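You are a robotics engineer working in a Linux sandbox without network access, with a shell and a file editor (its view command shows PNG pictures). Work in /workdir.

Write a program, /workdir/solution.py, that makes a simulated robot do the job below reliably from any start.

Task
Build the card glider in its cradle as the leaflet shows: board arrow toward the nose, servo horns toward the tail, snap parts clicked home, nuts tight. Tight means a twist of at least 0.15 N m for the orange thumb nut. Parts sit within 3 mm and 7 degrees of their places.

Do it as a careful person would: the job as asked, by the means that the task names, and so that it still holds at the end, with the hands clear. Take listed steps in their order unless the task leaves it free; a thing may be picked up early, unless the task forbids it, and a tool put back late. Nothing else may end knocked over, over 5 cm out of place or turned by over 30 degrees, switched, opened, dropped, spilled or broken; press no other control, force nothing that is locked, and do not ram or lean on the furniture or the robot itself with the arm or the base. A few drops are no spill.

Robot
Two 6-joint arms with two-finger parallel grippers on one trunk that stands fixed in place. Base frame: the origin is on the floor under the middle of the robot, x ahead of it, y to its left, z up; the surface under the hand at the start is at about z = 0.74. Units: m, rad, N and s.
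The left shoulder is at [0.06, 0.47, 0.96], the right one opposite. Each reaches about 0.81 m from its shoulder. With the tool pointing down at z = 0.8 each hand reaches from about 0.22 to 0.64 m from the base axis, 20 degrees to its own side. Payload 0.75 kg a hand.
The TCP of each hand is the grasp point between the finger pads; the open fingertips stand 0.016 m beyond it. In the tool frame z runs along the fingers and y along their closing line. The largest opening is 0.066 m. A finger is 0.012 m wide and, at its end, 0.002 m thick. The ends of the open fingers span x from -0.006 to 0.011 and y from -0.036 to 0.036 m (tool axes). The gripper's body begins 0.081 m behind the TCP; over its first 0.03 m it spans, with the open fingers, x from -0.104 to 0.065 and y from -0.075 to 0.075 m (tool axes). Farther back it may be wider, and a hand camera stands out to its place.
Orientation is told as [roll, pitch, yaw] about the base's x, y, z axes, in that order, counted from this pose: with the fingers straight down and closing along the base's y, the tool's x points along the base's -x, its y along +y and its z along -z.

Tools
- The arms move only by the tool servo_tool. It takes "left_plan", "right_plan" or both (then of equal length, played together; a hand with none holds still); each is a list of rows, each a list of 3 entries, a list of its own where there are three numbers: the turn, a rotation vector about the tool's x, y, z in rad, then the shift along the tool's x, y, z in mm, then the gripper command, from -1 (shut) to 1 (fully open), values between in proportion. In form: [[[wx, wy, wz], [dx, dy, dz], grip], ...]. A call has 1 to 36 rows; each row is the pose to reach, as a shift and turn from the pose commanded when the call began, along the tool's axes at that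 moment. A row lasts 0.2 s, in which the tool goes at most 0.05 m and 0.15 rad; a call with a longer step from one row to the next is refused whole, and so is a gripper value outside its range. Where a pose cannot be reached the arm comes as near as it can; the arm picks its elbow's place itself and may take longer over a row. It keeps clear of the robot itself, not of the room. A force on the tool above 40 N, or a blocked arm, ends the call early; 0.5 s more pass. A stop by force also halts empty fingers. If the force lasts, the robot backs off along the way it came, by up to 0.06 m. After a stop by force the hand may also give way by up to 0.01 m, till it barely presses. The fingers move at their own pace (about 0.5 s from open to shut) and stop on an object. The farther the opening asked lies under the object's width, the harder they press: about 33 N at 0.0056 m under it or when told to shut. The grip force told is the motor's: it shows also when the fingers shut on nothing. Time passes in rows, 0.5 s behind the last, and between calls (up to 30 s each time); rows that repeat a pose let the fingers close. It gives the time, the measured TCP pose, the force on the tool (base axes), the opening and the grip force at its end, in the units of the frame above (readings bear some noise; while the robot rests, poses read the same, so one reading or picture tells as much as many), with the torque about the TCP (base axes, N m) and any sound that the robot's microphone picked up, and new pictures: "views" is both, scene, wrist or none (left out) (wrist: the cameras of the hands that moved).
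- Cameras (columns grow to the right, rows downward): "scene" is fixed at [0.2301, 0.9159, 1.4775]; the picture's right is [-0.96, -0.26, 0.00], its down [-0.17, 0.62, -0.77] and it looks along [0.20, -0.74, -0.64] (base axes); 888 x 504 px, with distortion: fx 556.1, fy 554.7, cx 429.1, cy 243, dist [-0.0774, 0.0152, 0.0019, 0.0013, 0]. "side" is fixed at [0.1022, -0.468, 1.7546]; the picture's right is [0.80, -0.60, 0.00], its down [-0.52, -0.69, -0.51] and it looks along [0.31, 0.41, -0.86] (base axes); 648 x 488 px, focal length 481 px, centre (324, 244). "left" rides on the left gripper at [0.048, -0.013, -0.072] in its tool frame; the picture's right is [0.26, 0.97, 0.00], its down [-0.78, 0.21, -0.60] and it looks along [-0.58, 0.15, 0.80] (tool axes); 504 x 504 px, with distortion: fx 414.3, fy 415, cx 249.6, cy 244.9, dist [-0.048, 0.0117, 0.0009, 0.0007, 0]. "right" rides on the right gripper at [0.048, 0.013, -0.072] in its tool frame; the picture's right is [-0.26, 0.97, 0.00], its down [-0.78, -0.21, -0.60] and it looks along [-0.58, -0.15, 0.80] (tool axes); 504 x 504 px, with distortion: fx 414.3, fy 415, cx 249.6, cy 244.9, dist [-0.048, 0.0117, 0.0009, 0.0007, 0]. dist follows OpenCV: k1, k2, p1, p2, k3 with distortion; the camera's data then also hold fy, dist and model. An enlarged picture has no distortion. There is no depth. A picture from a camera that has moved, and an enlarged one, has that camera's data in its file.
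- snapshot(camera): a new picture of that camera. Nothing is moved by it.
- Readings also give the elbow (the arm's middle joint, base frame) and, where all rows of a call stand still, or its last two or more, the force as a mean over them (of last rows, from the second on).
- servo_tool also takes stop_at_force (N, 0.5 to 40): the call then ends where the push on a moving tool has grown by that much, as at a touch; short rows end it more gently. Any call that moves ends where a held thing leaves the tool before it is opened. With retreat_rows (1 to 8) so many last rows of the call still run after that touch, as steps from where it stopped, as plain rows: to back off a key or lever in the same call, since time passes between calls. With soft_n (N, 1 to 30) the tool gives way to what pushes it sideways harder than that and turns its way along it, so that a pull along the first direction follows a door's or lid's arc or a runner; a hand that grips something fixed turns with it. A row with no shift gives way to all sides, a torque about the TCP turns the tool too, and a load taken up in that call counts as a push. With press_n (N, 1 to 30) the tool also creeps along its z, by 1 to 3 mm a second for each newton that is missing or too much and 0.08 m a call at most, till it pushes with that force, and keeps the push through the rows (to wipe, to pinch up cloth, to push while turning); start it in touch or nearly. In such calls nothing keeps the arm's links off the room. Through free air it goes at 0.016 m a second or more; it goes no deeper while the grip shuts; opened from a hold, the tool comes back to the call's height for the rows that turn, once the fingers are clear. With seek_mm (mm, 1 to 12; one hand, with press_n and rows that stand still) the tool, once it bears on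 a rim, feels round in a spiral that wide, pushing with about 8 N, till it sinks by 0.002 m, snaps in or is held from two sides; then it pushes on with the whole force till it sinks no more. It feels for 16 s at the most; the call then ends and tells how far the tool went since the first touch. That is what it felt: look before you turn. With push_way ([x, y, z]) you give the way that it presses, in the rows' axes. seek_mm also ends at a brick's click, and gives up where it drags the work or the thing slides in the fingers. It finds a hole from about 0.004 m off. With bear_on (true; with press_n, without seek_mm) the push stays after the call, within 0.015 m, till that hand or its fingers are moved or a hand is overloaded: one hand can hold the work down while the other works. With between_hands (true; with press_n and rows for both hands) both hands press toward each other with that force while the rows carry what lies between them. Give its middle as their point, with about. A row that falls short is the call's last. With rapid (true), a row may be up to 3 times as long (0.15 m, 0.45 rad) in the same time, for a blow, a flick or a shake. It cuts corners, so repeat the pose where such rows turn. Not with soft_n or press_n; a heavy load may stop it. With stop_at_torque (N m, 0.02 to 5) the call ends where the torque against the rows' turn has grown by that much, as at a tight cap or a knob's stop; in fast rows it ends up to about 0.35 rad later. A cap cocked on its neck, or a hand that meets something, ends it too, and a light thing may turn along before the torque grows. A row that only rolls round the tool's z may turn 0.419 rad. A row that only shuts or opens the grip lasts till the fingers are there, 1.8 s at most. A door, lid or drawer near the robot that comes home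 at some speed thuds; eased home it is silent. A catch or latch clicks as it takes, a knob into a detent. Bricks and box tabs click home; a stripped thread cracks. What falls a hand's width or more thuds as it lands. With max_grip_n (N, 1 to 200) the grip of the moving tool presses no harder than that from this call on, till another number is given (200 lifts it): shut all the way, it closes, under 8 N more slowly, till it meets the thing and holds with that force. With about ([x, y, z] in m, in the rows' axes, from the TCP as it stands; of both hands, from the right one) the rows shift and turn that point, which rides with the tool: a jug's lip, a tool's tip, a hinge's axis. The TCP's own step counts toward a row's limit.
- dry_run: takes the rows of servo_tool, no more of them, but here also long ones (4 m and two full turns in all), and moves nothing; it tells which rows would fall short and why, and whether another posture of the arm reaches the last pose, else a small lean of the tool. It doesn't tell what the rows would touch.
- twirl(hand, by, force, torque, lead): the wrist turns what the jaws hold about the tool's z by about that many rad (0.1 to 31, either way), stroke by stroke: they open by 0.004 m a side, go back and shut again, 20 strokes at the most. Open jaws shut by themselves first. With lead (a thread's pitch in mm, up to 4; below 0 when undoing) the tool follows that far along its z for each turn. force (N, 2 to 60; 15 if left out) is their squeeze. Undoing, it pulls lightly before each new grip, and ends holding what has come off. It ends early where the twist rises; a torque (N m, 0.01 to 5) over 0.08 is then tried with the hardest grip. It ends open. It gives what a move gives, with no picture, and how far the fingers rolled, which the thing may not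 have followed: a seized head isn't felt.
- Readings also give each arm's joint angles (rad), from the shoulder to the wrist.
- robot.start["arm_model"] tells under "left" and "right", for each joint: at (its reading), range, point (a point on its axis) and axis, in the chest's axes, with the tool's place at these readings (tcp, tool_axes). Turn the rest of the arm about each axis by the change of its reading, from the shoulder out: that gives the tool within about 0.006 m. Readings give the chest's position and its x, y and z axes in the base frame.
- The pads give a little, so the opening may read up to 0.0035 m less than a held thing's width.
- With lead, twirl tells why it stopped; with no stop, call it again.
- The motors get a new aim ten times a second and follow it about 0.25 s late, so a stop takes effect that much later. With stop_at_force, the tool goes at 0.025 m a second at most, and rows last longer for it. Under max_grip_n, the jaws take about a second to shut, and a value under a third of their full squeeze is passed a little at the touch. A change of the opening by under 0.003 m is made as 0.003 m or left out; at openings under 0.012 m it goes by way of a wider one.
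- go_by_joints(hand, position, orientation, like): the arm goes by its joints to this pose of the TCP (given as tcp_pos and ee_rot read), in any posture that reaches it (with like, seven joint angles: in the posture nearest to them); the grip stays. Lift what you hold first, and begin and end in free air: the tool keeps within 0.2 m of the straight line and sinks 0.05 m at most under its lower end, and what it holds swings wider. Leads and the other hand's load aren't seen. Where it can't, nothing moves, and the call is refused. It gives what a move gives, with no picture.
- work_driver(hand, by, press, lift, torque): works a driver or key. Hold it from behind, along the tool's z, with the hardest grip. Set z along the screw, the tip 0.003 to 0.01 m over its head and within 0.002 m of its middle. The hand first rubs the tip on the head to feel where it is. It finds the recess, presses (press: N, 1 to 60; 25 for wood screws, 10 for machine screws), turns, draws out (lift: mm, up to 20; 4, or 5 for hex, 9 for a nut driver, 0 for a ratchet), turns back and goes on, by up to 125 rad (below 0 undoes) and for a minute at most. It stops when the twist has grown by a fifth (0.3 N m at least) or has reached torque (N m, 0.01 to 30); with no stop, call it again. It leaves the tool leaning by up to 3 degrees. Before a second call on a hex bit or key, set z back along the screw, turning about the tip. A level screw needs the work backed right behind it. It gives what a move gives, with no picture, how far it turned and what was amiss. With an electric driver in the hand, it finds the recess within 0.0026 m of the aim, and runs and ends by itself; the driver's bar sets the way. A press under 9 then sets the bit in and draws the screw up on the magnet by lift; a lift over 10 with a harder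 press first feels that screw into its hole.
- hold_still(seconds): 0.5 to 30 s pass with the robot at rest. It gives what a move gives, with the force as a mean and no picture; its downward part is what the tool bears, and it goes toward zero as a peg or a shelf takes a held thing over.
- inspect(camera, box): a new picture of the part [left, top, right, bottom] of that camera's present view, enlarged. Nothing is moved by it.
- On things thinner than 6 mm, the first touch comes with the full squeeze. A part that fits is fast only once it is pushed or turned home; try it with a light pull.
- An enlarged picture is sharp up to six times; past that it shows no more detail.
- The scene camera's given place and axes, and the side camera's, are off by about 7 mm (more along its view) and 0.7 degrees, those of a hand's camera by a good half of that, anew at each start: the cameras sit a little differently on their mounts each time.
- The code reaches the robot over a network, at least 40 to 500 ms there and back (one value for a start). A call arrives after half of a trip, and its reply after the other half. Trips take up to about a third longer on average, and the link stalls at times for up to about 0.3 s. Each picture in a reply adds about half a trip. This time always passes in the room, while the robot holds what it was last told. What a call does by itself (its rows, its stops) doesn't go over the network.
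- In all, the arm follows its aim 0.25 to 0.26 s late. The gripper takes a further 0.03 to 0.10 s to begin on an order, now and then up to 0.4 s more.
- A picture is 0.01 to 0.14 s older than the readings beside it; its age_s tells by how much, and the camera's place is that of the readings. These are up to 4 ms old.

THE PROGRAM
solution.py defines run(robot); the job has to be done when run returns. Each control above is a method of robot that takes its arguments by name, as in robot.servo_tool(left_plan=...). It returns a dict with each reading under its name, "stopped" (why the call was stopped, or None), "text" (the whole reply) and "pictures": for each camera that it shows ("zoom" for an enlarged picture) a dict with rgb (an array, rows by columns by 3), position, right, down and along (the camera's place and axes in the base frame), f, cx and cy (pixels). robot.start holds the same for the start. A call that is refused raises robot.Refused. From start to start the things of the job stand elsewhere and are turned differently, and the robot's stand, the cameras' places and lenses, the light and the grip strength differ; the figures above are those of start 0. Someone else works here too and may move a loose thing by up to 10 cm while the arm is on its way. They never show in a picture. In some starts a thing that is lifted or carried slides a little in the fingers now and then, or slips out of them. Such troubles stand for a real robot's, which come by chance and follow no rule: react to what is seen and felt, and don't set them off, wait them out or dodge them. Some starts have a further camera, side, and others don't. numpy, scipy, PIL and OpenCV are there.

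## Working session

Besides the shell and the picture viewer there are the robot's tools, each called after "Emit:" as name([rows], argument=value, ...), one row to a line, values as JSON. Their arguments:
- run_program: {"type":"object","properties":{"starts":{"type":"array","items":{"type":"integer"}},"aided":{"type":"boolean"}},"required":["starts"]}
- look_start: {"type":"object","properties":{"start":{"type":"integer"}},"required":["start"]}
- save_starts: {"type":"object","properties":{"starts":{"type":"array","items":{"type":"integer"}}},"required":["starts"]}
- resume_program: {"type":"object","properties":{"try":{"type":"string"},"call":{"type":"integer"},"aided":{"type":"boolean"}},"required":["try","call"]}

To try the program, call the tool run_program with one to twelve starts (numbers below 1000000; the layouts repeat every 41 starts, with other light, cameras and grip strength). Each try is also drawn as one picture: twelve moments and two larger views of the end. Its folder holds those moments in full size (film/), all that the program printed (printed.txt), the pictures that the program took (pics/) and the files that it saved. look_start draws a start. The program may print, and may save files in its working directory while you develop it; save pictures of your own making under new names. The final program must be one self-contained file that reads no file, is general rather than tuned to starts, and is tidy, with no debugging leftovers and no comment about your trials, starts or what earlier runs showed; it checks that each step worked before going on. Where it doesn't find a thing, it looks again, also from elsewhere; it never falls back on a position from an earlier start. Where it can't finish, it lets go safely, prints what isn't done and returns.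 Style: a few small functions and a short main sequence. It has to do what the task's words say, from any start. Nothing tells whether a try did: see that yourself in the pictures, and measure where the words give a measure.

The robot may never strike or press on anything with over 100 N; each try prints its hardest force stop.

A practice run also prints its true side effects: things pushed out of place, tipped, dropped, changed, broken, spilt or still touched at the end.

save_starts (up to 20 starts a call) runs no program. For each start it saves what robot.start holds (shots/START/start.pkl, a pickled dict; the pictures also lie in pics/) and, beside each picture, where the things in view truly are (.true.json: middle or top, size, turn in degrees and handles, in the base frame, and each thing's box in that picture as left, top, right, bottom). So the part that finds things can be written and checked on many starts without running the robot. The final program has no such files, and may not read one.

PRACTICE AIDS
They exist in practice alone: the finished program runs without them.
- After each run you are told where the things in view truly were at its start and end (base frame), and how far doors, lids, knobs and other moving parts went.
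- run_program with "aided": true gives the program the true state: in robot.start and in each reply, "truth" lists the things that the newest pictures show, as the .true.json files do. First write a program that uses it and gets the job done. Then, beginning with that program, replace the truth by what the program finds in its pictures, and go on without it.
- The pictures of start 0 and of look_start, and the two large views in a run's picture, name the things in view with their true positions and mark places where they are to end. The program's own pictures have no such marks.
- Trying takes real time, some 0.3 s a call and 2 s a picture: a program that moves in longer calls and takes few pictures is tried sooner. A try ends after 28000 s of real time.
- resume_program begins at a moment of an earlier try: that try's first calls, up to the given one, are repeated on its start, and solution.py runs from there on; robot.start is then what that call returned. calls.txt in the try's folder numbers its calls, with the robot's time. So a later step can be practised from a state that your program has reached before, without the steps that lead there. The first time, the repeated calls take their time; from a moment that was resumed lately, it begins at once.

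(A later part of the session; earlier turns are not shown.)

```bash
cd /workdir; cat tmp/t39.py; cat src/09_work.py
```

```text
from t37 import *
def desc(s): return '| %s w%d c%.1f l%.0f %s'%(s.arm.side[0],s.grasp.width,s.cost,np.arccos(-s.tool[2,2])/DEG,s.where[:2,3].round())
for st,n in [(7,1),(13,2)]:
    b=truth_bench(st,1)
    for k,at in STEPS[:n]:
        b.loose.remove([p for p in b.loose if p.kind==k][0]); b.fitted.append(Part(k,shift(*at)))
    k,at=STEPS[n]; p=[q for q in b.loose if q.kind==k][0]; seat=shift(*at); iv=carry(b.cradle,HULL.middle)
    for i in range(4):
        t=time.time(); m=plan_to_seat(b,p,b.cradle@seat,iv); print(st,p.middle,'%.1fs'%(time.time()-t),*map(desc,m),flush=True)
        if m: break
        t=time.time(); move,arm,tool,end=plan_to_slide(b,p); print('  slide',arm.side,carry(tool,TIP[:3,3])-p.middle,move,np.arccos(-tool[2,2])/DEG,arm.joints_for(tool),'%.1fs'%(time.time()-t))
        p.where=pose(move*0.7)@p.where
# ---------------------------------------------------------------- taking parts up and putting them down


# Half the size of the lettering that alone tells the top of a plain box, and the rolls that leave its outline the same.
LETTERING = {'receiver': ((3, 13), (0, 90, -90, 180)), 'battery': ((7, 18), (0, 180))}


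def sight_again(bench, picture, part, reach):
    """A new sighting of a loose part near where it is thought to be."""
    others = bench.around(picture, part)
    found = best_part(picture, part.kind, [part.where], others, picture.depths(others), reach)
    log('again', part.kind, found.score, gap(part.where, found.where))  #D
    show(picture, [(part.shape, found.where)], others, part.kind)  #D
    return found


def lettering(picture, part, where, depths):
    """Above 0 if the picture shows lettering on the top of a box at this pose, below 0 if that face is plain."""
    half = np.array(LETTERING[part.kind][0])
    points = carry(where, np.insert(pixel_grid(-half, half, 0.5).reshape(-1, 2), 2, 2 * part.shape.half[2], axis=1))
    column, row = np.clip(np.rint(picture.pixels(points)).astype(int), 0, picture.size - 1).T
    seen = depths[row, column] > norm(points - picture.eye, axis=1)
    if seen.mean() < 0.6 or unit(picture.eye - points.mean(0)) @ where[:3, 2] < 0.3:
        return 0.0
    low, high = np.percentile(picture.smooth[row, column].min(1)[seen], (15, 92))
    return np.log((high + 10) / (low + 10)) - 0.25


def merit(found):
    """How much speaks for a sighting: the picture, whether parts usually lie so, and that it is not in the table."""
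    usual = max(found.where[2, :3] @ rest[2, :3] for rest in usual_rests(found.kind))
    sunk = TABLE_Z - carry(found.where, found.shape.corners)[:, 2].min()
    return found.evidence * np.interp(usual, (0.94, 0.99, 0.9995), (0.9, 0.96, 1)) * np.interp(sunk, (4, 14), (1, 0.75))


def sight_closely(bench, picture, part):
    """A new sighting of a loose part that tells which way up and round it lies, and whether it leans."""
    kind, shape, others = part.kind, part.shape, bench.around(picture, part)
    depths, centre = picture.depths(others), carry(part.where, shape.balance)
    tumbled = [[shift(*centre[:2]) @ where for where in lyings(kind, [rest])] for rest in all_rests(kind)]
    level = [best_part(picture, kind, guesses, others, depths, 20) for guesses in [[part.where], *tumbled]]
    best = max(level, key=merit).where
    centre, heading = carry(best, shape.balance), np.arctan2(best[1, 0], best[0, 0])
    level += [best_part(picture, kind, [lying(shape, centre, heading + half, rest)], others, depths, 12)
              for rest in usual_rests(kind) for half in (0, np.pi)]
    level.sort(key=merit)
    leaning = [best_part(picture, kind, [found.where], others, depths, 0, 10) for found in level[-4:] if found.score]
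    found = max(level + leaning, key=merit)
    if kind in LETTERING and found.score:
        rolled = [found.where @ shift(*shape.middle) @ spin(y=roll * DEG) @ shift(*-shape.middle) for roll in LETTERING[kind][1]]
        log('lettering', np.array([lettering(picture, part, where, depths) for where in rolled]))  #D
        found.where = max(rolled, key=lambda where: lettering(picture, part, where, depths) + 0.01 * where[2, 2])
    log('closely', kind, found.score, 'level', np.array([f.score for f in level[-4:]]), 'lean', np.array([f.score for f in leaning]), gap(part.where, found.where), 'up', found.where[2, :3], 'truth', truth_error(found, DEV['truth'] or []))  #D
    show(picture, [(shape, found.where)], others, kind)  #D
    return found


def renew(bench, part, found, least):
    """Takes over a new sighting of a loose part, or forgets the part if that is too poor."""
    if found.score < least:
        bench.loose.remove(part)
        bench.refuted.append((part.kind, part.middle))
        raise Trouble(f'the {part.kind} is not where it was')
    part.where = found.where
    return found.score


def inspect(bench, part):
    """Looks from near by at a loose part and at what lies beside it."""
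    picture = view(bench, nearest_arm(bench, part.middle), part.middle, 170 + part.shape.radius, high=10)
    if clearance([(CRADLE, bench.cradle)], part.middle[None])[0] < 60:
        sight_cradle(bench, picture)
    part.score = renew(bench, part, sight_closely(bench, picture, part), 0.42)
    for other in bench.loose:
        if other is not part and norm(other.middle - part.middle) < other.shape.radius + 90:
            found = sight_again(bench, picture, other, 8)
            other.where = found.where if found.score > 0.6 else other.where
    afloat = carry(part.where, part.shape.corners)[:, 2].min() - TABLE_Z
    part.where = shift(z=-afloat * (afloat < 4)) @ part.where


def sight_held(bench, picture):
    """Measures how the held part sits in the fingers; it may have slid or turned in them."""
    arm, others, best = picture.arm, bench.around(picture, picture.arm.held), None
    frame = inv(arm.in_hand) @ TIP
    for mm, degrees, spans in [((1, 0.7, 1), 0.7, (16, 8, 4)), ((4, 0.7, 4), (1, 6, 1), (40, 16, 8, 4)),
                               ((5, 2, 5), (5, 14, 5), (70, 30, 12, 6, 4))]:
        fit = Fit(picture, arm.held.shape, picture.tool @ arm.in_hand, doubt(mm, degrees, frame), others, spans)
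        log('held', arm.held.kind, fit.score, fit.count, gap(frame, inv(fit.where) @ picture.tool @ TIP)) if best is None or fit.score > best.score + 0.05 else None  #D
        best = fit if best is None or fit.score > best.score + 0.05 else best
    show(picture, [(arm.held.shape, best.where)], others, 'held')  #D
    if best.score < 0.3:
        raise Trouble(f'the {arm.held.kind} sits badly in the fingers')
    arm.in_hand = inv(picture.tool) @ best.where


def close_in(arm, goal):
    """Moves the last bit along the fingers to a grasp, keeping to the line."""
    miss = np.zeros(6)
    for back in (14, 0):
        stop = goal @ shift(z=-back)
        arm.follow(arm.line(shift(z=max(-miss[2], 0)) @ stop), 0.3)
        for _ in range(6):
            miss, blocked = apart(stop, arm.tool, TIP[:3, 3]), arm.lift > 7.5
            log('   close', back, miss, DEV['last'][arm.side + '_force'])  #D
            if blocked and miss[2] > 3.5:
                raise Trouble(f'the {arm.side} hand meets something')
            if miss[2] < (-6 if back else -2.5):
                arm.follow(arm.line(stop), 0.3)
            elif norm(miss[:2]) > 1 or not (back or blocked or miss[2] < 1.5):
                arm.trim(stop, TIP[:3, 3], 0 if back or blocked else np.clip(miss[2] - 0.5, 0, 3))
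            else:
                break
        if back and norm(miss[:2]) > 4:
            raise Trouble(f'the {arm.side} hand does not get to its place')


def take(bench, part, station):
    """Picks a loose part up, looking at it twice more on the way."""
    arm, grasp, reach = station.arm, station.grasp, inv(part.where) @ station.tool
    arm.tried.append(station.tool)
    arm.grip = WIDEST
    travel(bench, arm, station.above)
    score = renew(bench, part, sight_again(bench, arm.look(), part, 12), 0.33)
    arm.grip = station.opening
    arm.follow(arm.line(part.where @ reach @ shift(z=-28)), 0.5)
    renew(bench, part, sight_again(bench, arm.look(), part, 4), 0.6 * score)
    close_in(arm, part.where @ reach)
    miss = gap(part.where @ reach, arm.tool)
    arm.set_grip(0, max_grip_n=200)
    log('shut', arm.opening, grasp.width, miss)  #D
    if not -4.5 < arm.opening - grasp.width < 1.5:
        let_go(arm, station.opening, (station.above - station.tool)[:3, 3])
        raise Trouble(f'the fingers missed the {part.kind}')
    arm.held, arm.held_width, arm.grasp = part, arm.opening, grasp
    arm.in_hand = inv(grasp.tool @ nudge(miss * (1, 0, 1, 0, 1, 0)))
    bench.loose.remove(part)
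    arm.follow([way_out(bench.things(), arm, arm.joints, 40)], 0.4)
    sight_held(bench, arm.look())


def let_go(arm, opening, away=(0, 0, 45)):
    arm.held = None
    arm.set_grip(opening)
    arm.follow(arm.line(pose(away) @ arm.tool), 0.4)
    arm.grip = WIDEST


def touch_down(arm, goal):
    """Lowers the hand to a goal, or till it bears on something; gives by how much it is off."""
    arm.follow(arm.line(shift(z=7) @ goal), 0.4)
    for _ in range(16):
        off = apart(goal, arm.tool, TIP[:3, 3])
        log('   down', off, DEV['last'][arm.side + '_force'])  #D
        if arm.lift > 7 and off[2] < 7 or off[2] < -9:
            break
        arm.trim(goal, TIP[:3, 3], 2.5)
    return off


def set_down(bench, station):
    """Lowers the held part till it bears on the table, and lets go."""
    arm, part = station.arm, station.arm.held
    travel(bench, arm, shift(z=35) @ station.where @ inv(arm.in_hand))
    off = touch_down(arm, station.where @ inv(arm.in_hand))
    arm.relax()
    part.where = fallen(part.shape, shift(*off[:2]) @ station.where)
    bench.loose.append(part)
    let_go(arm, station.opening, (station.above - station.tool)[:3, 3])


def slide(bench, part):
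    """Draws a part that no hand can take along the table, with shut fingertips on its top."""
    move, arm, tool, end = plan_to_slide(bench, part)
    log('SLIDE', part.kind, arm.side, carry(tool, TIP[:3, 3]) - part.middle, move, np.arccos(-tool[2, 2]) / DEG)  #D
    arm.tried.append(tool)
    arm.grip, reach = 0, inv(part.where) @ tool
    travel(bench, arm, shift(z=30) @ tool)
    renew(bench, part, sight_again(bench, arm.look(), part, 12), 0.33)
    touch_down(arm, part.where @ reach)
    pressed = shift(z=-11) @ arm.tool
    arm.follow([arm.joints_for(pressed @ nudge(share * gap(tool, end))) for share in np.linspace(0, 1, 5)], 0.15)
    log('   slid', apart(pressed, arm.tool, TIP[:3, 3]), DEV['last'][arm.side + '_force'])  #D
    part.where = shift(*apart(pressed, arm.tool, TIP[:3, 3])[:2]) @ part.where
    arm.relax()
    let_go(arm, 0, (0, 0, 35))


def put_away(bench, arm):
    """Sets the held part down on the handiest free spot."""
    things, spots = bench.things(), np.array(free_spots(bench, arm.held, [present_rest(arm.held)]))
    tools = spots @ inv(arm.in_hand)
    prices = efforts(arm, tools) + crowding(Relief(things).room(tools)) + norm(tools[:, :3, 3] - arm.tool[:3, 3], axis=1) / 200
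    stations = [Station(things, arm, arm.grasp, spots[i], prices[i]) for i in np.argsort(prices)[:12]]
    set_down(bench, min(stations, key=lambda station: station.cost))


# ---------------------------------------------------------------- fitting parts

# For each kind: how far above its seat it meets it, at which x of its own, whether it snaps in, and by how much
# it keeps off the fuselage's wall (along x) on its way down.
JOINS = {
    'board': (7.3, 0, True, 0), 'receiver': (6.5, 0, False, 0), 'battery': (6.5, 0, False, 0),
    'boom': (14.3, 69.5, True, -3), 'servo': (19, 0, False, 0), 'tailplane': (22, 0, False, 0), 'fin': (12, 0, True, 0),
    'left wing': (22.3, 15, False, 0), 'right wing': (22.3, 15, False, 0), 'nut': (12.3, 0, False, 0),
    'hatch': (5, 0, True, 0), 'nose': (14.3, -14, True, 3)}
NUT_TRAVEL = 7.0


def base_of(bench, seat):
    """What a seat is on, as (shape, pose) pairs in the cradle's frame: the tail so far, or else the fuselage."""
    tail = [(part.shape, part.where) for part in bench.fitted if part.kind in ('boom', 'tailplane')]
    return tail if tail and seat[0, 3] < -100 else [(HULL, np.eye(4))]


def sight_seat(bench, picture, seat):
    """Where a seat is as this picture has it, also if the glider has shifted in its cradle."""
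    cradle, base = sight_cradle(bench, picture), base_of(bench, seat)
    cradle = bench.cradle if cradle is None else cradle
    shape, others = joined(base), bench.around(picture, *(shape for shape, _ in base))
    firm, shifted = (Fit(picture, shape, cradle, doubt(mm, degrees, seat), others, spans)
                     for mm, degrees, spans in [(1, 0.5, (20, 8, 4)), (7, 2.5, (70, 30, 12, 6, 4))])
    log('base', firm.score, firm.count, gap(cradle @ seat, firm.where @ seat), 'shifted', shifted.score, gap(cradle @ seat, shifted.where @ seat))  #D
    fit = shifted if shifted.score > firm.score + 0.12 else firm
    show(picture, [(shape, fit.where)], others, 'base')  #D
    return (fit.where if fit.score > 0.45 and fit.count > 60 else cradle) @ seat


def take_aim(bench, arm, seat):
    """Where the seat is, from a picture that also tells how the part is held."""
    picture = arm.look()
    target = sight_seat(bench, picture, seat)
    sight_held(bench, picture)
    log('OFF', gap(target, picture.tool @ arm.in_hand))  #D
    return target


def lower(arm, goal, point, entry, floor):
    """Lowers the held part to `floor` mm above its seat, feeling about where it bears; gives the height reached."""
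    touches, free = 0, 5.2
    for _ in range(50):
        off = apart(goal, arm.tool, point)
        log('   lower', off, 'lead %.0f' % (1000 * (arm.aim - arm.joints)[1]), DEV['last'][arm.side + '_force'])  #D
        if off[2] > entry + 2:
            free = np.clip(arm.lift, free, 7.5)
        bearing, inside = arm.lift > free + 1.3, off[2] < entry - 2.5
        touches += bearing
        if off[2] < floor + 1.2 or touches > 12 or (bearing and inside and off[2] < floor + 3):
            break
        if bearing and touches % 3 == 0:
            log('   wiggle')  #D
            arm.wiggle(0.001 * touches + 0.002)
        elif bearing:
            arm.trim(goal, point, -1.5 * (arm.lift > free + 3.3))
        elif inside:
            arm.trim(goal, point, np.clip(off[2] - floor, 1.5, 4))
        else:
            steady = norm(off[:2]) < max(0.8, (off[2] - entry - 1) / 2) or off[2] < entry + 1
            arm.trim(goal, point, steady * np.clip((off[2] - entry) / 2, 1.5, 4))
    return off[2]


def snap_home(arm, point):
    """Pushes the part down, harder and harder until it clicks; tells whether it did."""
    for force in (5, 10, 15, 20, 24, 27, 30):
        if arm.snapped or arm.press(point, force)['stopped']:
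            break
        log('   push', force, carry(arm.tool, point), DEV['last'][arm.side + '_force'])  #D
    arm.relax()
    return arm.snapped


def put_in(bench, station, seat):
    """Brings the held part to its seat, puts it in and lets go."""
    arm, part = station.arm, station.arm.held
    (entry, mate, snaps, aside), floor = JOINS[part.kind], NUT_TRAVEL * (part.kind == 'nut')
    arm.tried.append(station.tool)
    travel(bench, arm, shift(z=entry + 25) @ station.where @ shift(x=aside) @ inv(arm.in_hand))
    for _ in range(3):
        target = take_aim(bench, arm, seat)
        arm.follow(arm.line(target @ shift(aside, 0, entry + 6) @ inv(arm.in_hand)), 0.4)
        target, arm.snapped = take_aim(bench, arm, seat), False
        point = carry(arm.in_hand, (mate, 0, 0))
        checkpoint(bench, 'lined up')  #D
        height = lower(arm, target @ inv(arm.in_hand), point, entry, floor)
        log('HEIGHT', part.kind, height)  #D
        if height < entry - 2 and snap_home(arm, point) if snaps else height < max(floor + 3, entry - 8):
            arm.relax()
            return let_go(arm, station.opening)
        take_aim(bench, arm, seat)  #D
        arm.follow(arm.line(target @ shift(0, 0, entry + 4) @ inv(arm.in_hand)), 0.3)
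    raise Trouble(f'the {part.kind} does not go into its seat')


def check_seated(bench, arm, part, seat):
    """Looks whether a part that was let go lies in its seat; if not, it counts as loose again."""
    picture = arm.look()
    resting, others = sight_seat(bench, picture, seat) @ shift(z=NUT_TRAVEL * (part.kind == 'nut')), bench.around(picture)
    home, off = (Fit(picture, part.shape, resting @ shift(z=rise), doubt((0.7, 0.7, mm), degrees), others, spans)
                 for rise, mm, degrees, spans in [(0, 0.7, 1.5, (10, 5)), (6, 6, 4, (40, 16, 8, 5))])
    miss, clicked = gap(resting, off.where), JOINS[part.kind][2]
    log('FINAL', part.kind, home.score, off.score, gap(resting, home.where), miss)  #D
    show(picture, [(part.shape, home.where)], others, 'final')  #D
    if not clicked and max(home.score, off.score) < 0.3:
        raise Trouble(f'the {part.kind} is gone from its seat')
    if not clicked and off.score > home.score + 0.08 and (miss[2] > 2.5 or norm(miss[3:]) > 5 * DEG):
        part.where = off.where
        bench.loose.append(part)
        raise Trouble(f'the {part.kind} is not down in its seat')
    part.where = seat
    bench.fitted.append(part)
```

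```bash
cd /workdir; cat src/11_main.py src/10_nut.py
```

```text
# ---------------------------------------------------------------- the job


def search(bench, sides, enough):
    """Looks over the whole table, from one side after another, until enough() holds."""
    for side in sides:
        pictures = [picture for arm in bench.arms if not enough() for picture in survey(bench, arm, side)]
        for picture in pictures:
            if not enough():
                sight_strays(bench, picture)


def recover(bench):
    """After a mishap: lifts the working hand clear, puts down what it holds and looks around for what is lost."""
    for arm in bench.arms:
        if arm.parked:
            continue
        place = np.r_[arm.tool[:2, 3], TABLE_Z]
        if arm.held:
            arm.follow(arm.line(shift(z=25) @ arm.tool), 0.4)
            put_away(bench, arm)
        elif arm.tool[2, 3] < TABLE_Z + 110:
            arm.grip = max(arm.grip, min(arm.opening + 10, WIDEST))
            arm.follow([way_out(bench.things(), arm, arm.joints, 45)], 0.4)
        arm.grip = WIDEST
        for side in (0, 60, -60):
            if bench.missing():
                for part in bench.loose:
                    part.score = min(part.score, 0.5 + norm(part.middle - place) / 800)
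                picture = view(bench, arm, place, 330, side)
                sight_parts(bench, picture)
                sight_strays(bench, picture)


def persist(bench, tries, action, *arguments):
    """Does an action, and starts it over after each mishap."""
    for left in reversed(range(tries)):
        try:
            if left < tries - 1:
                recover(bench)
            return action(bench, *arguments)
        except (Trouble, bench.robot.Refused) as trouble:
            log('TROUBLE', trouble)  #D
            checkpoint(bench, 'trouble')  #D
            if not left:
                raise Trouble(str(trouble)) from trouble


def make_room(bench, step):
    """Moves the loose parts away that the part of this step would overhang."""
    shade = [(shadow([step]), bench.cradle)]
    for part in list(bench.loose):
        if part.kind != step[0] and clearance(shade, carry(part.where, part.shape.points)).min() < 12:
            inspect(bench, part)
            stations = plan(bench, part, free_spots(bench, part, [present_rest(part)], ahead=len(STEPS)))
            log('ROOM', part.kind, *['| %s w%d o%d c%.1f lean %.0f at %s' % (s.arm.side, s.grasp.width, s.opening, s.cost, np.arccos(-s.tool[2, 2]) / DEG, s.where[:2, 3].round()) for s in stations])  #D
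            if stations:
                take(bench, part, stations[0])
                set_down(bench, stations[1])


def choose(bench, kind, seat):
    """A loose part of this kind, freshly looked at, and its stations on the way to the seat, if it has any."""
    def candidates():
        return [part for part in bench.loose if part.kind == kind]

    search(bench, (0, 50, -50), candidates)
    parts, in_view = candidates(), carry(bench.cradle, joined(base_of(bench, seat)).middle)
    if len(parts) > 1:
        parts.sort(key=lambda part: total_cost(plan(bench, part, (), bench.cradle @ seat, in_view)))
    for part in parts:
        inspect(bench, part)
        stations = plan_to_seat(bench, part, bench.cradle @ seat, in_view)
        log('PLAN', kind, *['| %s w%d o%d c%.1f lean %.0f at %s' % (s.arm.side, s.grasp.width, s.opening, s.cost, np.arccos(-s.tool[2, 2]) / DEG, s.where[:2, 3].round()) for s in stations])  #D
        if stations:
            return part, stations
    if not parts:
        raise Trouble(f'no {kind} is to be seen')
    return parts[0], []


def fit(bench, kind, place):
    """Brings a part to its seat, if need be by way of the table."""
    for _ in range(8):
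        part, stations = choose(bench, kind, shift(*place))
        if not stations:
            slide(bench, part)
            continue
        seat = inv(bench.cradle) @ stations[-1].where
        take(bench, part, stations[0])
        if len(stations) == 2:
            put_in(bench, stations[1], seat)
            return check_seated(bench, stations[1].arm, part, seat)
        set_down(bench, stations[1])
        checkpoint(bench, 'set down')  #D
    raise Trouble(f'the {kind} cannot be brought to its seat')


def do_step(bench, number):
    if len(bench.fitted) == number:
        make_room(bench, STEPS[number])
        fit(bench, *STEPS[number])
    if STEPS[number][0] == 'nut':
        tighten(bench, bench.fitted[-1])
    for arm in bench.arms:
        arm.tried.clear()


def get_bearings(bench):
    bench.calibration.reset()
    bench.cradle_found, bench.leaflet = False, None
    for arm in bench.arms:
        calibrate(bench, arm)


def get_ready(bench):
    persist(bench, 3, get_bearings)
    for arm in reversed(bench.arms):
        persist(bench, 2, survey, arm)
    persist(bench, 2, search, (45, -45), lambda: not bench.missing())
    log('LOOSE', 'missing', bench.missing(), [(p.kind, truth_error(p, DEV['all'])) for p in bench.loose if truth_error(p, DEV['all']) is not None and abs(truth_error(p, DEV['all'])).max() > 12])  #D


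def clear_hands(bench):
    for arm in bench.arms:
        if arm.held:
            put_away(bench, arm)
        park(bench, arm)


def run(robot):
    bench, done = Bench(robot), 0
    try:
        get_ready(bench)
        for number in range(len(STEPS)):
            checkpoint(bench, STEPS[number][0])  #D
            persist(bench, 7, do_step, number)
            done += 1
    except Trouble as trouble:
        print(f'Stopped: {trouble}.')
    try:
        persist(bench, 3, clear_hands)
    except Trouble as trouble:
        print(f'The hands could not be cleared: {trouble}.')
    print('Not done: ' + ', '.join(kind for kind, _ in STEPS[done:]) if done < len(STEPS) else 'The glider is built.')
# ---------------------------------------------------------------- tightening a nut

NUT_POINT, NUT_OPENING = np.array([0, 0, 10.0]), 40.0
SEATED_TWIST, TIGHT_TWIST = 0.16, 0.3


def nut_grip(arm, nut):
    """The tool pose for turning a nut, as upright as the arm's reach allows."""
    heading = np.arctan2(*(nut[:3, 3] - arm.shoulder)[1::-1])
    tools = [shift(*carry(nut, (0, 0, 14))) @ spin(z=heading) @ spin(y=-lean * DEG) @ DOWN @ pose(-NUT_POINT) for lean in range(30)]
    return next((tool for tool in tools if arm.joints_for(tool)[2] > 0.73), tools[-1])


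def stroke(arm, nut):
    """Joint angles that turn the fingers clockwise round a nut, as far as the waist and the wrist alone can."""
    start, free = arm.tool, np.eye(6)[[0, 3, 4, 5]]
    centre = np.r_[nut[:2, 3], carry(start, NUT_POINT)[2]]

    def miss(change, angle):
        tool, closing = arm.tool_at(arm.joints + change @ free), turn((0, 0, angle)) @ unit(start[:3, 1] * (1, 1, 0))
        return np.r_[(carry(tool, NUT_POINT) - centre) * (4, 4, 1), 30 * (tool[:3, 1] - closing)]

    steps = [least_squares(miss, (0, 0, 0, -angle), args=(angle,)) for angle in np.arange(91, -92, -7) * DEG]
    path = [arm.joints + step.x @ free for step in steps if norm(step.fun) < 1.7]
    if len(path) < 5:
        raise Trouble('the hand cannot turn the nut')


def swivel(arm, path):
    """Follows a piece of a stroke with shoulder and elbow still; gives the twist (N m) at its end, from the torque
    reading and from how far the last joint is held back."""
    arm.follow(np.where(np.isin(range(6), (1, 2)), arm.joints, path))
    twist = (STIFFNESS[5] * (arm.aim - arm.joints)[5] / 1000 - arm.torque @ arm.tool[:3, 2]) / 2
    log('   twist', twist, 'roll %.0f' % (arm.joints[5] / DEG), 'miss', apart(arm.tool_at(path[-1]), arm.tool, NUT_POINT)[:3], 1000 * (arm.joints - path[-1])[1:3], 'w', arm.opening, DEV['last'][arm.side + '_force'], DEV['last'][arm.side + '_ft_torque'])  #D
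    return twist


def run_down(arm, path):
    """One stroke with a light grip; tells whether the nut met resistance."""
    return any(swivel(arm, leg) > SEATED_TWIST for leg in np.array_split(path[1:], len(path) // 10 + 1))


def pull_tight(arm, path):
    """The start of a stroke in small steps with a firm grip; tells whether the twist got high enough."""
    twists = [0.0, 0.0]
    for joints in np.vstack([np.linspace(a, b, 4)[1:] for a, b in zip(path[:5], path[1:])]):
        twists.append(swivel(arm, [joints]))
        if twists[-1] > TIGHT_TWIST or min(twists[-3:]) > 0.8 * TIGHT_TWIST:
            return True
    return False


def sight_nut(bench, arm, part):
    """The pose that a nut has when it is tight, and how far above that it is."""
    picture = arm.look()
    seat, others = sight_seat(bench, picture, part.where), bench.around(picture, part)
    fit = Fit(picture, part.shape, seat @ shift(z=4), doubt((1, 1, 4), 0.5), others, (30, 12, 5))
    log('nut', fit.score, gap(seat, fit.where))  #D
    show(picture, [(part.shape, fit.where)], others, 'nut')  #D
    if fit.score < 0.4:
        bench.fitted.remove(part)
        raise Trouble('the nut is not on its stud')
    height = gap(seat, fit.where)[2]
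    return fit.where @ shift(z=-height), height


def tighten(bench, part):
    """Runs a nut down its stud, stroke by stroke, and pulls it tight."""
    nut = bench.cradle @ part.where
    arm = nearest_arm(bench, nut[:3, 3])
    arm.grip = WIDEST
    travel(bench, arm, shift(z=45) @ nut_grip(arm, nut))
    nut, path, seated = sight_nut(bench, arm, part)[0], None, False
    arm.grip = NUT_OPENING
    for _ in range(70):
        if path is None or abs(arm.joints - path[0])[1:3].max() > 0.003:
            close_in(arm, nut_grip(arm, nut))
            arm.relax()
            path = stroke(arm, nut)
            log('stroke', arm.side, len(path), 'lean', np.arccos(-arm.tool[2, 2]) / DEG, apart(nut_grip(arm, nut), arm.tool, NUT_POINT))  #D
        swivel(arm, path[:max(np.searchsorted(path[:, 5], arm.joints[5]), 1)][::-1])
        arm.set_grip(0, max_grip_n=25 if seated else 12)
        if abs(arm.opening - 22.5) > 3:
            raise Trouble('the fingers missed the nut')
        tight, seated = (pull_tight(arm, path), False) if seated else (False, run_down(arm, path))
        arm.relax()
        arm.set_grip(NUT_OPENING)
        if tight:
            arm.grip = WIDEST
            arm.follow(arm.line(shift(z=45) @ nut_grip(arm, nut)), 0.4)
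            if sight_nut(bench, arm, part)[1] < 2.5:
                return
            break
    raise Trouble('the nut does not get tight')
```

```bash
cd /workdir; cat src/05_arm.py src/07_move.py
```

```text
# ---------------------------------------------------------------- the arms

UPPER_ARM, FOREARM, HAND, ELBOW_OFFSET = 305.9, 300.0, 199.7, 0.1974
DOWN = spin(y=np.pi)
JOINT_LOW = np.array([-2.6, -1.6, 0.65, -1.7, 0.29, -2.95])
JOINT_HIGH = np.array([2.6, 1.205, 2.85, 1.7, 2.1, 2.95])
# How far (rad) friction keeps each joint behind its aim, and how far the weight of each link bends it.
FRICTION = np.array([2.5, 14, 6, 3, 3, 3]) / 1000
SAG = np.array([[0, 20, 0, 0, 0, 0], [0, 5, 9.5, 0, 0, 0], [0, 0, 3, 0, 3, 0]]) / 1000
STIFFNESS = np.array([75, 265, 227, 30, 100, 10]) * 1000.0
# Spread of an arm's errors: joint offsets, sag under gravity, and the seat of its camera.
ARM_ERRORS = np.r_[np.array([1.5, 1, 1, 3.5, 1.5, 3.5, 0.4, 0.4, 0.5, 0.5]) * DEG, 2.5, 2.5, 5, np.full(3, 0.4 * DEG)]


def forward(shoulder, joints):
    heading, lift, elbow, twist, pitch, roll = joints
    return (pose(shoulder) @ spin(z=heading) @ spin(y=lift + ELBOW_OFFSET) @ shift(z=UPPER_ARM)
            @ spin(y=elbow - ELBOW_OFFSET) @ spin(z=twist) @ shift(z=FOREARM) @ spin(y=pitch)
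            @ spin(z=roll) @ shift(z=HAND))


def inverse(shoulder, tools):
    """Joint angles (elbow up, wrist bent down) for tool poses; a far pose leaves the elbow straight."""
    x, y, z = (tools[..., :3, 3] - HAND * tools[..., :3, 2] - shoulder).T
    heading = np.arctan2(y, x)
    bend = np.arccos(np.minimum((x * x + y * y + z * z - UPPER_ARM ** 2 - FOREARM ** 2) / (2 * UPPER_ARM * FOREARM), 1))
    lean = np.arctan2(np.hypot(x, y), z) - np.arctan2(FOREARM * np.sin(bend), UPPER_ARM + FOREARM * np.cos(bend))
    a, b, c = (tools[..., row, :3].T for row in range(3))
    a, b = np.cos(heading) * a + np.sin(heading) * b, np.cos(heading) * b - np.sin(heading) * a
    a, c = np.cos(lean + bend) * a - np.sin(lean + bend) * c, np.sin(lean + bend) * a + np.cos(lean + bend) * c
    return np.array([heading, lean - ELBOW_OFFSET, bend + ELBOW_OFFSET, np.arctan2(b[2], a[2]),
                     np.arctan2(np.hypot(a[2], b[2]), c[2]), np.arctan2(c[1], -c[0])]).T


def leverage(joints):
    """How far upper arm, forearm and hand stand out sideways, as shares of their lengths."""
    _, lift, elbow, _, pitch, _ = joints.T
    return np.sin([lift + ELBOW_OFFSET, lift + elbow, lift + elbow + pitch])


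def idle_aim(joints):
    """The aims at which the motors just bear the arm's weight at these angles."""
    return joints - leverage(joints) @ SAG


class Calibration:
    """A Kalman filter over the cradle's place (x, y, heading) and the errors of both arms."""

    def __init__(self):
        self.reset()

    def reset(self):
        self.state = np.r_[450.0, 0.0, -np.pi / 2, np.zeros(2 * len(ARM_ERRORS))]
        self.spread = np.diag(np.r_[80, 80, 5 * DEG, ARM_ERRORS, ARM_ERRORS] ** 2)

    def cradle(self):
        return shift(*self.state[:2], TABLE_Z) @ spin(z=self.state[2])

    def slopes(self, predict):
        """How the pose that predict() gives moves with each number of the state."""
        state, here, columns = self.state, predict(), []
        for self.state in state + np.eye(len(state)) * 1e-4:
            columns.append(gap(here, predict()) * 1e4)
        self.state = state
        return np.array(columns).T

    def doubt(self, predict):
        slopes = self.slopes(predict)
        return slopes @ self.spread @ slopes.T

    def learn(self, predict, measured, spread):
        """Takes in a measurement of the pose that predict() gives, unless it is far from believable."""
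        before = self.state
        for _ in range(3):
            slopes = self.slopes(predict)
            surprise = gap(predict(), measured) + slopes @ (self.state - before)
            weight = inv(slopes @ self.spread @ slopes.T + spread)
            gain = self.spread @ slopes.T @ weight
            self.state = before + gain @ surprise
        if surprise @ weight @ surprise > 60:
            self.state = before
            return False
        self.spread = self.spread - gain @ slopes @ self.spread
        self.spread = (self.spread + self.spread.T) / 2
        return True


class Arm:
    """One arm. `joints` are as read, `aim` as commanded; poses of the tool are true ones."""

    def __init__(self, robot, side, calibration):
        self.robot, self.side, self.calibration = robot, side, calibration
        self.sign = 1 if side == 'left' else -1
        self.shoulder = np.array([60.0, 470.0 * self.sign, 960.0])
        self.errors = np.arange(len(ARM_ERRORS)) + 3 + len(ARM_ERRORS) * (side == 'right')
        self.read(robot.start)
        camera = robot.start['pictures'][side]
        axes = Rotation.from_matrix(np.array([camera['right'], camera['down'], camera['along']]).T).as_matrix()
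        self.seat = inv(forward(self.shoulder, self.joints)) @ pose(1000 * np.array(camera['position']), axes)
        self.held, self.held_width, self.grasp, self.in_hand = None, 0.0, None, None
        self.grip, self.table_tint, self.tried = WIDEST, None, []
        self.parked, self.snapped, self.halted = False, False, False
        self.resync()

    def read(self, reply):
        axes = Rotation.from_euler('xyz', reply[self.side + '_ee_rot']).as_matrix()
        self.joints = inverse(self.shoulder, pose(1000 * np.array(reply[self.side + '_tcp_pos']), axes) @ DOWN)
        self.opening, self.lift = 1000 * reply[self.side + '_gripper_width'], reply[self.side + '_force'][2]
        self.torque, self.posture = np.array(reply[self.side + '_ft_torque']), reply[self.side + '_joint angles']
        return reply

    def offsets(self, joints):
        errors, (upper, fore, hand) = self.calibration.state[self.errors], leverage(joints)
        sag = np.array([errors[6] * upper + errors[7] * fore, errors[8] * fore, errors[9] * hand])
        return errors[:6] + sag.T @ np.eye(6)[[1, 2, 4]]

    def tool_at(self, joints):
        return forward(self.shoulder, joints + self.offsets(joints))

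    def mount(self):
        return self.seat @ nudge(self.calibration.state[self.errors][10:])

    def camera_at(self, joints):
        return self.tool_at(joints) @ self.mount()

    @property
    def tool(self):
        return self.tool_at(self.joints)

    def joints_for(self, tool):
        joints = inverse(self.shoulder, tool)
        return joints - self.offsets(joints - self.offsets(joints))

    def strain(self, tools):
        """How awkward poses are for the arm: 0 if easy, infinite if out of its range."""
        joints = self.joints_for(tools)
        slack = np.minimum(joints - JOINT_LOW, JOINT_HIGH - joints)
        strain = 3 * (np.maximum(1 - slack / (0.3, 0.2, 0.45, 0.6, 0.38, 0.3), 0) ** 2).sum(-1)
        return np.where(slack.min(-1) < 0, np.inf, strain)

    def play(self, aims, views='none', **options):
        """One call of the servo through these joint aims."""
        start = forward(self.shoulder, self.aim)
        steps = [gap(start, forward(self.shoulder, aim)) for aim in aims]
        rows = [[step[3:].tolist(), step[:3].tolist(), float(2 * self.grip / WIDEST - 1)] for step in steps]
        reply = self.read(self.robot.servo_tool(**{self.side + '_plan': rows}, views=views, **options))
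        self.aim, self.halted = aims[-1], bool(reply['stopped']) or 'as far as the arm can' in reply['text']
        self.snapped |= any(line.startswith('heard') and 'snap' in line for line in reply['text'].splitlines())
        if self.halted:
            self.resync()
        if self.held and self.opening < self.held_width - 4:
            kind, self.held, self.held_width = self.held.kind, self.held if self.opening > 2 else None, self.opening
            raise Trouble(f'the {kind} slipped in the fingers')
        return reply

    def follow(self, path, pace=1.0):
        """Goes through the joint angles of `path`, aiming ahead of each joint that moves."""
        aims, last = [self.aim], self.joints
        for joints in path:
            moving, lead = abs(joints - last) > 0.0005, np.sign(joints - last) * FRICTION
            start = np.where(moving, idle_aim(last) + lead, aims[-1])
            if norm(joints - last) < 0.15 and norm(start - aims[-1]) > 0.002:
                aims += self.between(aims[-1], start, 1.0)
            aims += self.between(aims[-1], np.where(moving, idle_aim(joints) + lead, start), pace)
            last = joints
        for first in range(1, len(aims), 18):
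            self.play(aims[first:first + 18] + aims[-1:] * (first + 18 >= len(aims)))
            if self.halted:
                raise Trouble(f'the {self.side} arm was stopped on its way')

    def between(self, start, end, pace):
        """Joint aims from start to end in steps that one row may take."""
        count = 1
        while True:
            aims = np.linspace(start, end, count + 1)
            poses = [forward(self.shoulder, aim) for aim in aims]
            worst = max(max(norm(step[:3]) / 46, norm(step[3:]) / 0.14) for step in map(gap, poses, poses[1:])) / pace
            if worst <= 1:
                return list(aims[1:])
            count = max(count + 1, int(count * worst))

    def line(self, goal):
        """Joint angles along the straight way to a tool pose."""
        start = self.tool
        step = gap(start, goal)
        count = int(max(norm(step[:3]) / 25, norm(step[3:]) / 0.1)) + 1
        return [self.joints_for(start @ nudge(step * (i + 1) / count)) for i in range(count)]

    def slopes(self, point):
        """How a point of the tool shifts and how the tool turns with each joint, in the room's axes."""
        here = self.tool
        return np.array([apart(here, self.tool_at(self.joints + step), point) for step in np.eye(6) * 1e-5]).T * 1e5

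    def step_for(self, wanted, point):
        """A small joint step: down by the shoulder, sideways by waist and wrist, which stick least."""
        slopes, step = self.slopes(point), np.zeros(6)
        step[1] = wanted[2] / slopes[2, 1]
        weights, free = np.array([1, 1, 0, 30, 30, 50]), [0, 3, 4, 5]
        rows = slopes[:, free] * weights[:, None]
        step[free] = np.linalg.solve(rows.T @ rows + np.diag(np.array([100, 5, 5, 5]) ** 2),
                                     rows.T @ ((wanted - slopes @ step) * weights))
        return step

    def move(self, aim, pace=0.15, rests=3):
        return self.play(self.between(self.aim, aim, pace) + [aim] * rests)

    def trim(self, goal, point, sink=0.0):
        """Halves the sideways miss of a point of the tool, and lowers it by `sink`."""
        wanted = apart(self.tool, goal, point) / 2
        wanted[2] = -sink
        return self.move(self.aim + self.step_for(wanted, point))

    def press(self, point, force):
        """Bears down with a point of the tool, with about this many newtons, and in no other way."""
        return self.move(idle_aim(self.joints) - self.slopes(point)[2] * (force + 4) / STIFFNESS)

    def wiggle(self, size):
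        """Circles with the wrist, ever wider up to `size` rad and back, and rocks about the tool's axis."""
        phase = np.arange(1, 33)[:, None] * np.pi / 4
        width = 0.004 + size * np.minimum(phase / (6 * np.pi), 1)
        wrist = np.hstack([np.cos(phase), np.sin(phase), np.sin(0.6 * phase)]) * width
        return self.play([*(self.aim + np.pad(wrist, ((0, 0), (3, 0)))), self.aim, self.aim])

    def relax(self):
        """Takes all push off the joints."""
        return self.move(idle_aim(self.joints), 0.4, 1)

    def resync(self):
        """Commands the arm to stay where it is, so that its aim is known again."""
        self.aim = idle_aim(self.joints)
        wanted = forward(self.shoulder, self.aim) @ inv(DOWN)
        self.read(self.robot.go_by_joints(
            hand=self.side, position=(wanted[:3, 3] / 1000).tolist(), like=list(self.posture),
            orientation=Rotation.from_matrix(wanted[:3, :3]).as_euler('xyz').tolist()))

    def set_grip(self, opening, **options):
        self.grip = min(opening, WIDEST)
        return self.play([self.aim] * 2, **options)

    def look(self):
        return Picture(self.play([self.aim], views='wrist')['pictures'][self.side], self)


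# ---------------------------------------------------------------- getting about


def hand_room(things, tool, opening):
    """By how much (mm) the hand stays clear of the things and the table, beyond the room that it should keep."""
    points, margins = hand_points(round(opening))
    points = carry(tool, points)
    return (np.minimum(clearance(things, points), points[:, 2] - TABLE_Z) - margins).min()


def arm_room(things, arm, joints):
    """The same for the hand, the forearm and what is held."""
    tool = arm.tool_at(joints)
    elbow = (pose(arm.shoulder) @ spin(z=joints[0]) @ spin(y=joints[1] + ELBOW_OFFSET) @ shift(z=UPPER_ARM))[:3, 3]
    forearm = np.linspace(elbow, carry(tool, (0, 0, -HAND)), 10)
    rooms = [hand_room(things, tool, arm.opening), clearance(things[1:] or things, forearm).min() - 50]
    if arm.held:
        points = carry(tool @ arm.in_hand, arm.held.shape.points)
        rooms.append(min(clearance(things, points).min(), points[:, 2].min() - TABLE_Z))
    return min(rooms)


def way_out(things, arm, joints, length):
    """The joint angles this far off, about upward or back along the fingers, that the roomiest straight way leads to."""
    tool = arm.tool_at(joints)
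    slanted = [turn((0, 0, heading * DEG)) @ (slope, 0, 1) for slope in (0.35, 1) for heading in range(0, 360, 45)]
    goals = [pose(length * way) @ tool for way in unit(np.array([(0, 0, 1), -tool[:3, 2], *slanted]))]

    def tightness(end):
        return sum(np.exp(-arm_room(things, arm, between) / 6) for between in np.linspace(joints, end, 6)[1:])

    return min((arm.joints_for(goal) for goal in goals if arm.strain(goal) < np.inf), key=tightness, default=joints)


def raised(arm, joints, rise):
    wrist = carry(forward(arm.shoulder, joints), (0, 0, -HAND)) - arm.shoulder
    angle = min(rise / norm(wrist[:2]), joints[1] - JOINT_LOW[1])
    return np.clip(joints + (0, -angle, 0, 0, angle, 0), np.minimum(joints, JOINT_LOW), np.maximum(joints, JOINT_HIGH))


def travel(bench, arm, goal):
    """Takes a hand to a goal, with the other one out of its way."""
    for other in bench.arms:
        if other is not arm and not other.parked:
            park(bench, other)
    arm.parked = False
    swing(bench, arm, arm.joints_for(goal))


def swing(bench, arm, goal):
    """Brings the hand into the open, lifts it as far as needed, swings it over, and lowers it to these joint angles."""
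    things, paths = bench.things(), []
    start, end = (joints if arm_room(things, arm, joints) > 15 else way_out(things, arm, joints, 50) for joints in (arm.joints, goal))
    hub = arm.joints_for(shift(330, 330 * arm.sign, 1000) @ DOWN)
    hub[5] = (start[5] + end[5]) / 2
    wanted = min(arm_room(things, arm, start) - 2, arm_room(things, arm, end) - 2, 20)
    for by_hub, rise in [(False, 0), (False, 35), (False, 70), (False, 120), (True, 40), (True, 120), (False, 220), (True, 220)]:
        path = [start, raised(arm, start, rise), *[hub] * by_hub, raised(arm, end, rise), end]
        room = min(arm_room(things, arm, joints) for a, b in zip(path, path[1:])
                   for joints in np.linspace(a, b, int(abs((b - a) * (30, 30, 30, 12, 12, 8)).max()) + 2))
        paths.append((room, [arm.joints, *path, goal]))
        if room > wanted:
            break
    room, path = max(paths, key=lambda entry: entry[0])
    log('swing', arm.side, by_hub, rise, 'room', room, 'wanted', wanted, 'out', start is not arm.joints, end is not goal)  #D
    if room < min(wanted, 2):
        raise Trouble(f'no clear way for the {arm.side} arm')
    arm.follow([b for a, b in zip(path, path[1:]) if norm(b - a) > 0.001] or [goal])


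def park(bench, arm):
    swing(bench, arm, arm.joints_for(shift(300, 520 * arm.sign, 1000) @ DOWN))
    arm.parked = True


def nearest_arm(bench, point):
    return min(bench.arms, key=lambda arm: norm(point - arm.shoulder))


def view(bench, arm, target, distance, side=0.0, roll=0.0, high=0.0):
    """Takes a picture of a point from about this far and from `side` degrees off the arm's own direction,
    with the point `high` degrees above the picture's middle."""
    poses, things = [], bench.things()
    heading = np.arctan2(*(np.array(target) - arm.shoulder)[1::-1])
    for aside, slant, scale in itertools.product((0, 20, -20, 45, -45, 90, -90), range(-30, 51, 10), (1, 1.25, 0.8)):
        aimed = pose(target) @ spin(z=heading + (side + aside) * DEG) @ spin(y=-slant * DEG) @ DOWN @ spin(z=(90 + roll) * DEG)
        tool = aimed @ shift(z=-distance * scale) @ spin(x=-high * DEG) @ inv(arm.mount())
        poses.append((arm.strain(tool) + abs(aside) / 40 + abs(slant - 12) / 20 + 6 * abs(scale - 1), tool))
    for cost, tool in sorted(poses, key=lambda entry: entry[0]):
        if cost < np.inf and arm_room(things, arm, arm.joints_for(tool)) > 30:
            travel(bench, arm, tool)
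            return arm.look()
    raise Trouble(f'no view for the {arm.side} arm')


def calibrate(bench, arm):
    """Looks at the cradle from several sides, which tells where it stands and where the arm truly is."""
    seen, knows_camera = 0, False
    for distance, side, roll in [(380, 0, 0), (300, 30, 50), (260, -20, -70), (330, 0, 130), (340, -30, 20), (280, 20, -30)]:
        picture = view(bench, arm, carry(bench.cradle, (-20, 0, 30)), distance, side * arm.sign, roll * arm.sign)
        knows_camera = knows_camera or sight_fingers(picture)
        picture.locate()
        seen += sight_cradle(bench, picture) is not None
        if seen and bench.leaflet is None:
            sight_leaflet(bench, view(bench, arm, (660, 60, 800), 480, 35 * arm.sign))
        if seen == 4 and knows_camera:
            return
    raise Trouble(f'the {arm.side} hand camera does not make out the cradle')


def survey(bench, arm, side=0.0):
    """Looks over the arm's half of the table for loose parts; gives the pictures."""
    pictures = []
    for x, y in [(310, 70), (560, 100), (620, 310), (620, 530), (340, 530), (340, 300)]:
        pictures.append(view(bench, arm, (x, (y if arm.sign > 0 else 20 - 0.88 * y), TABLE_Z), 400, side))
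        sight_parts(bench, pictures[-1])
    return pictures
```

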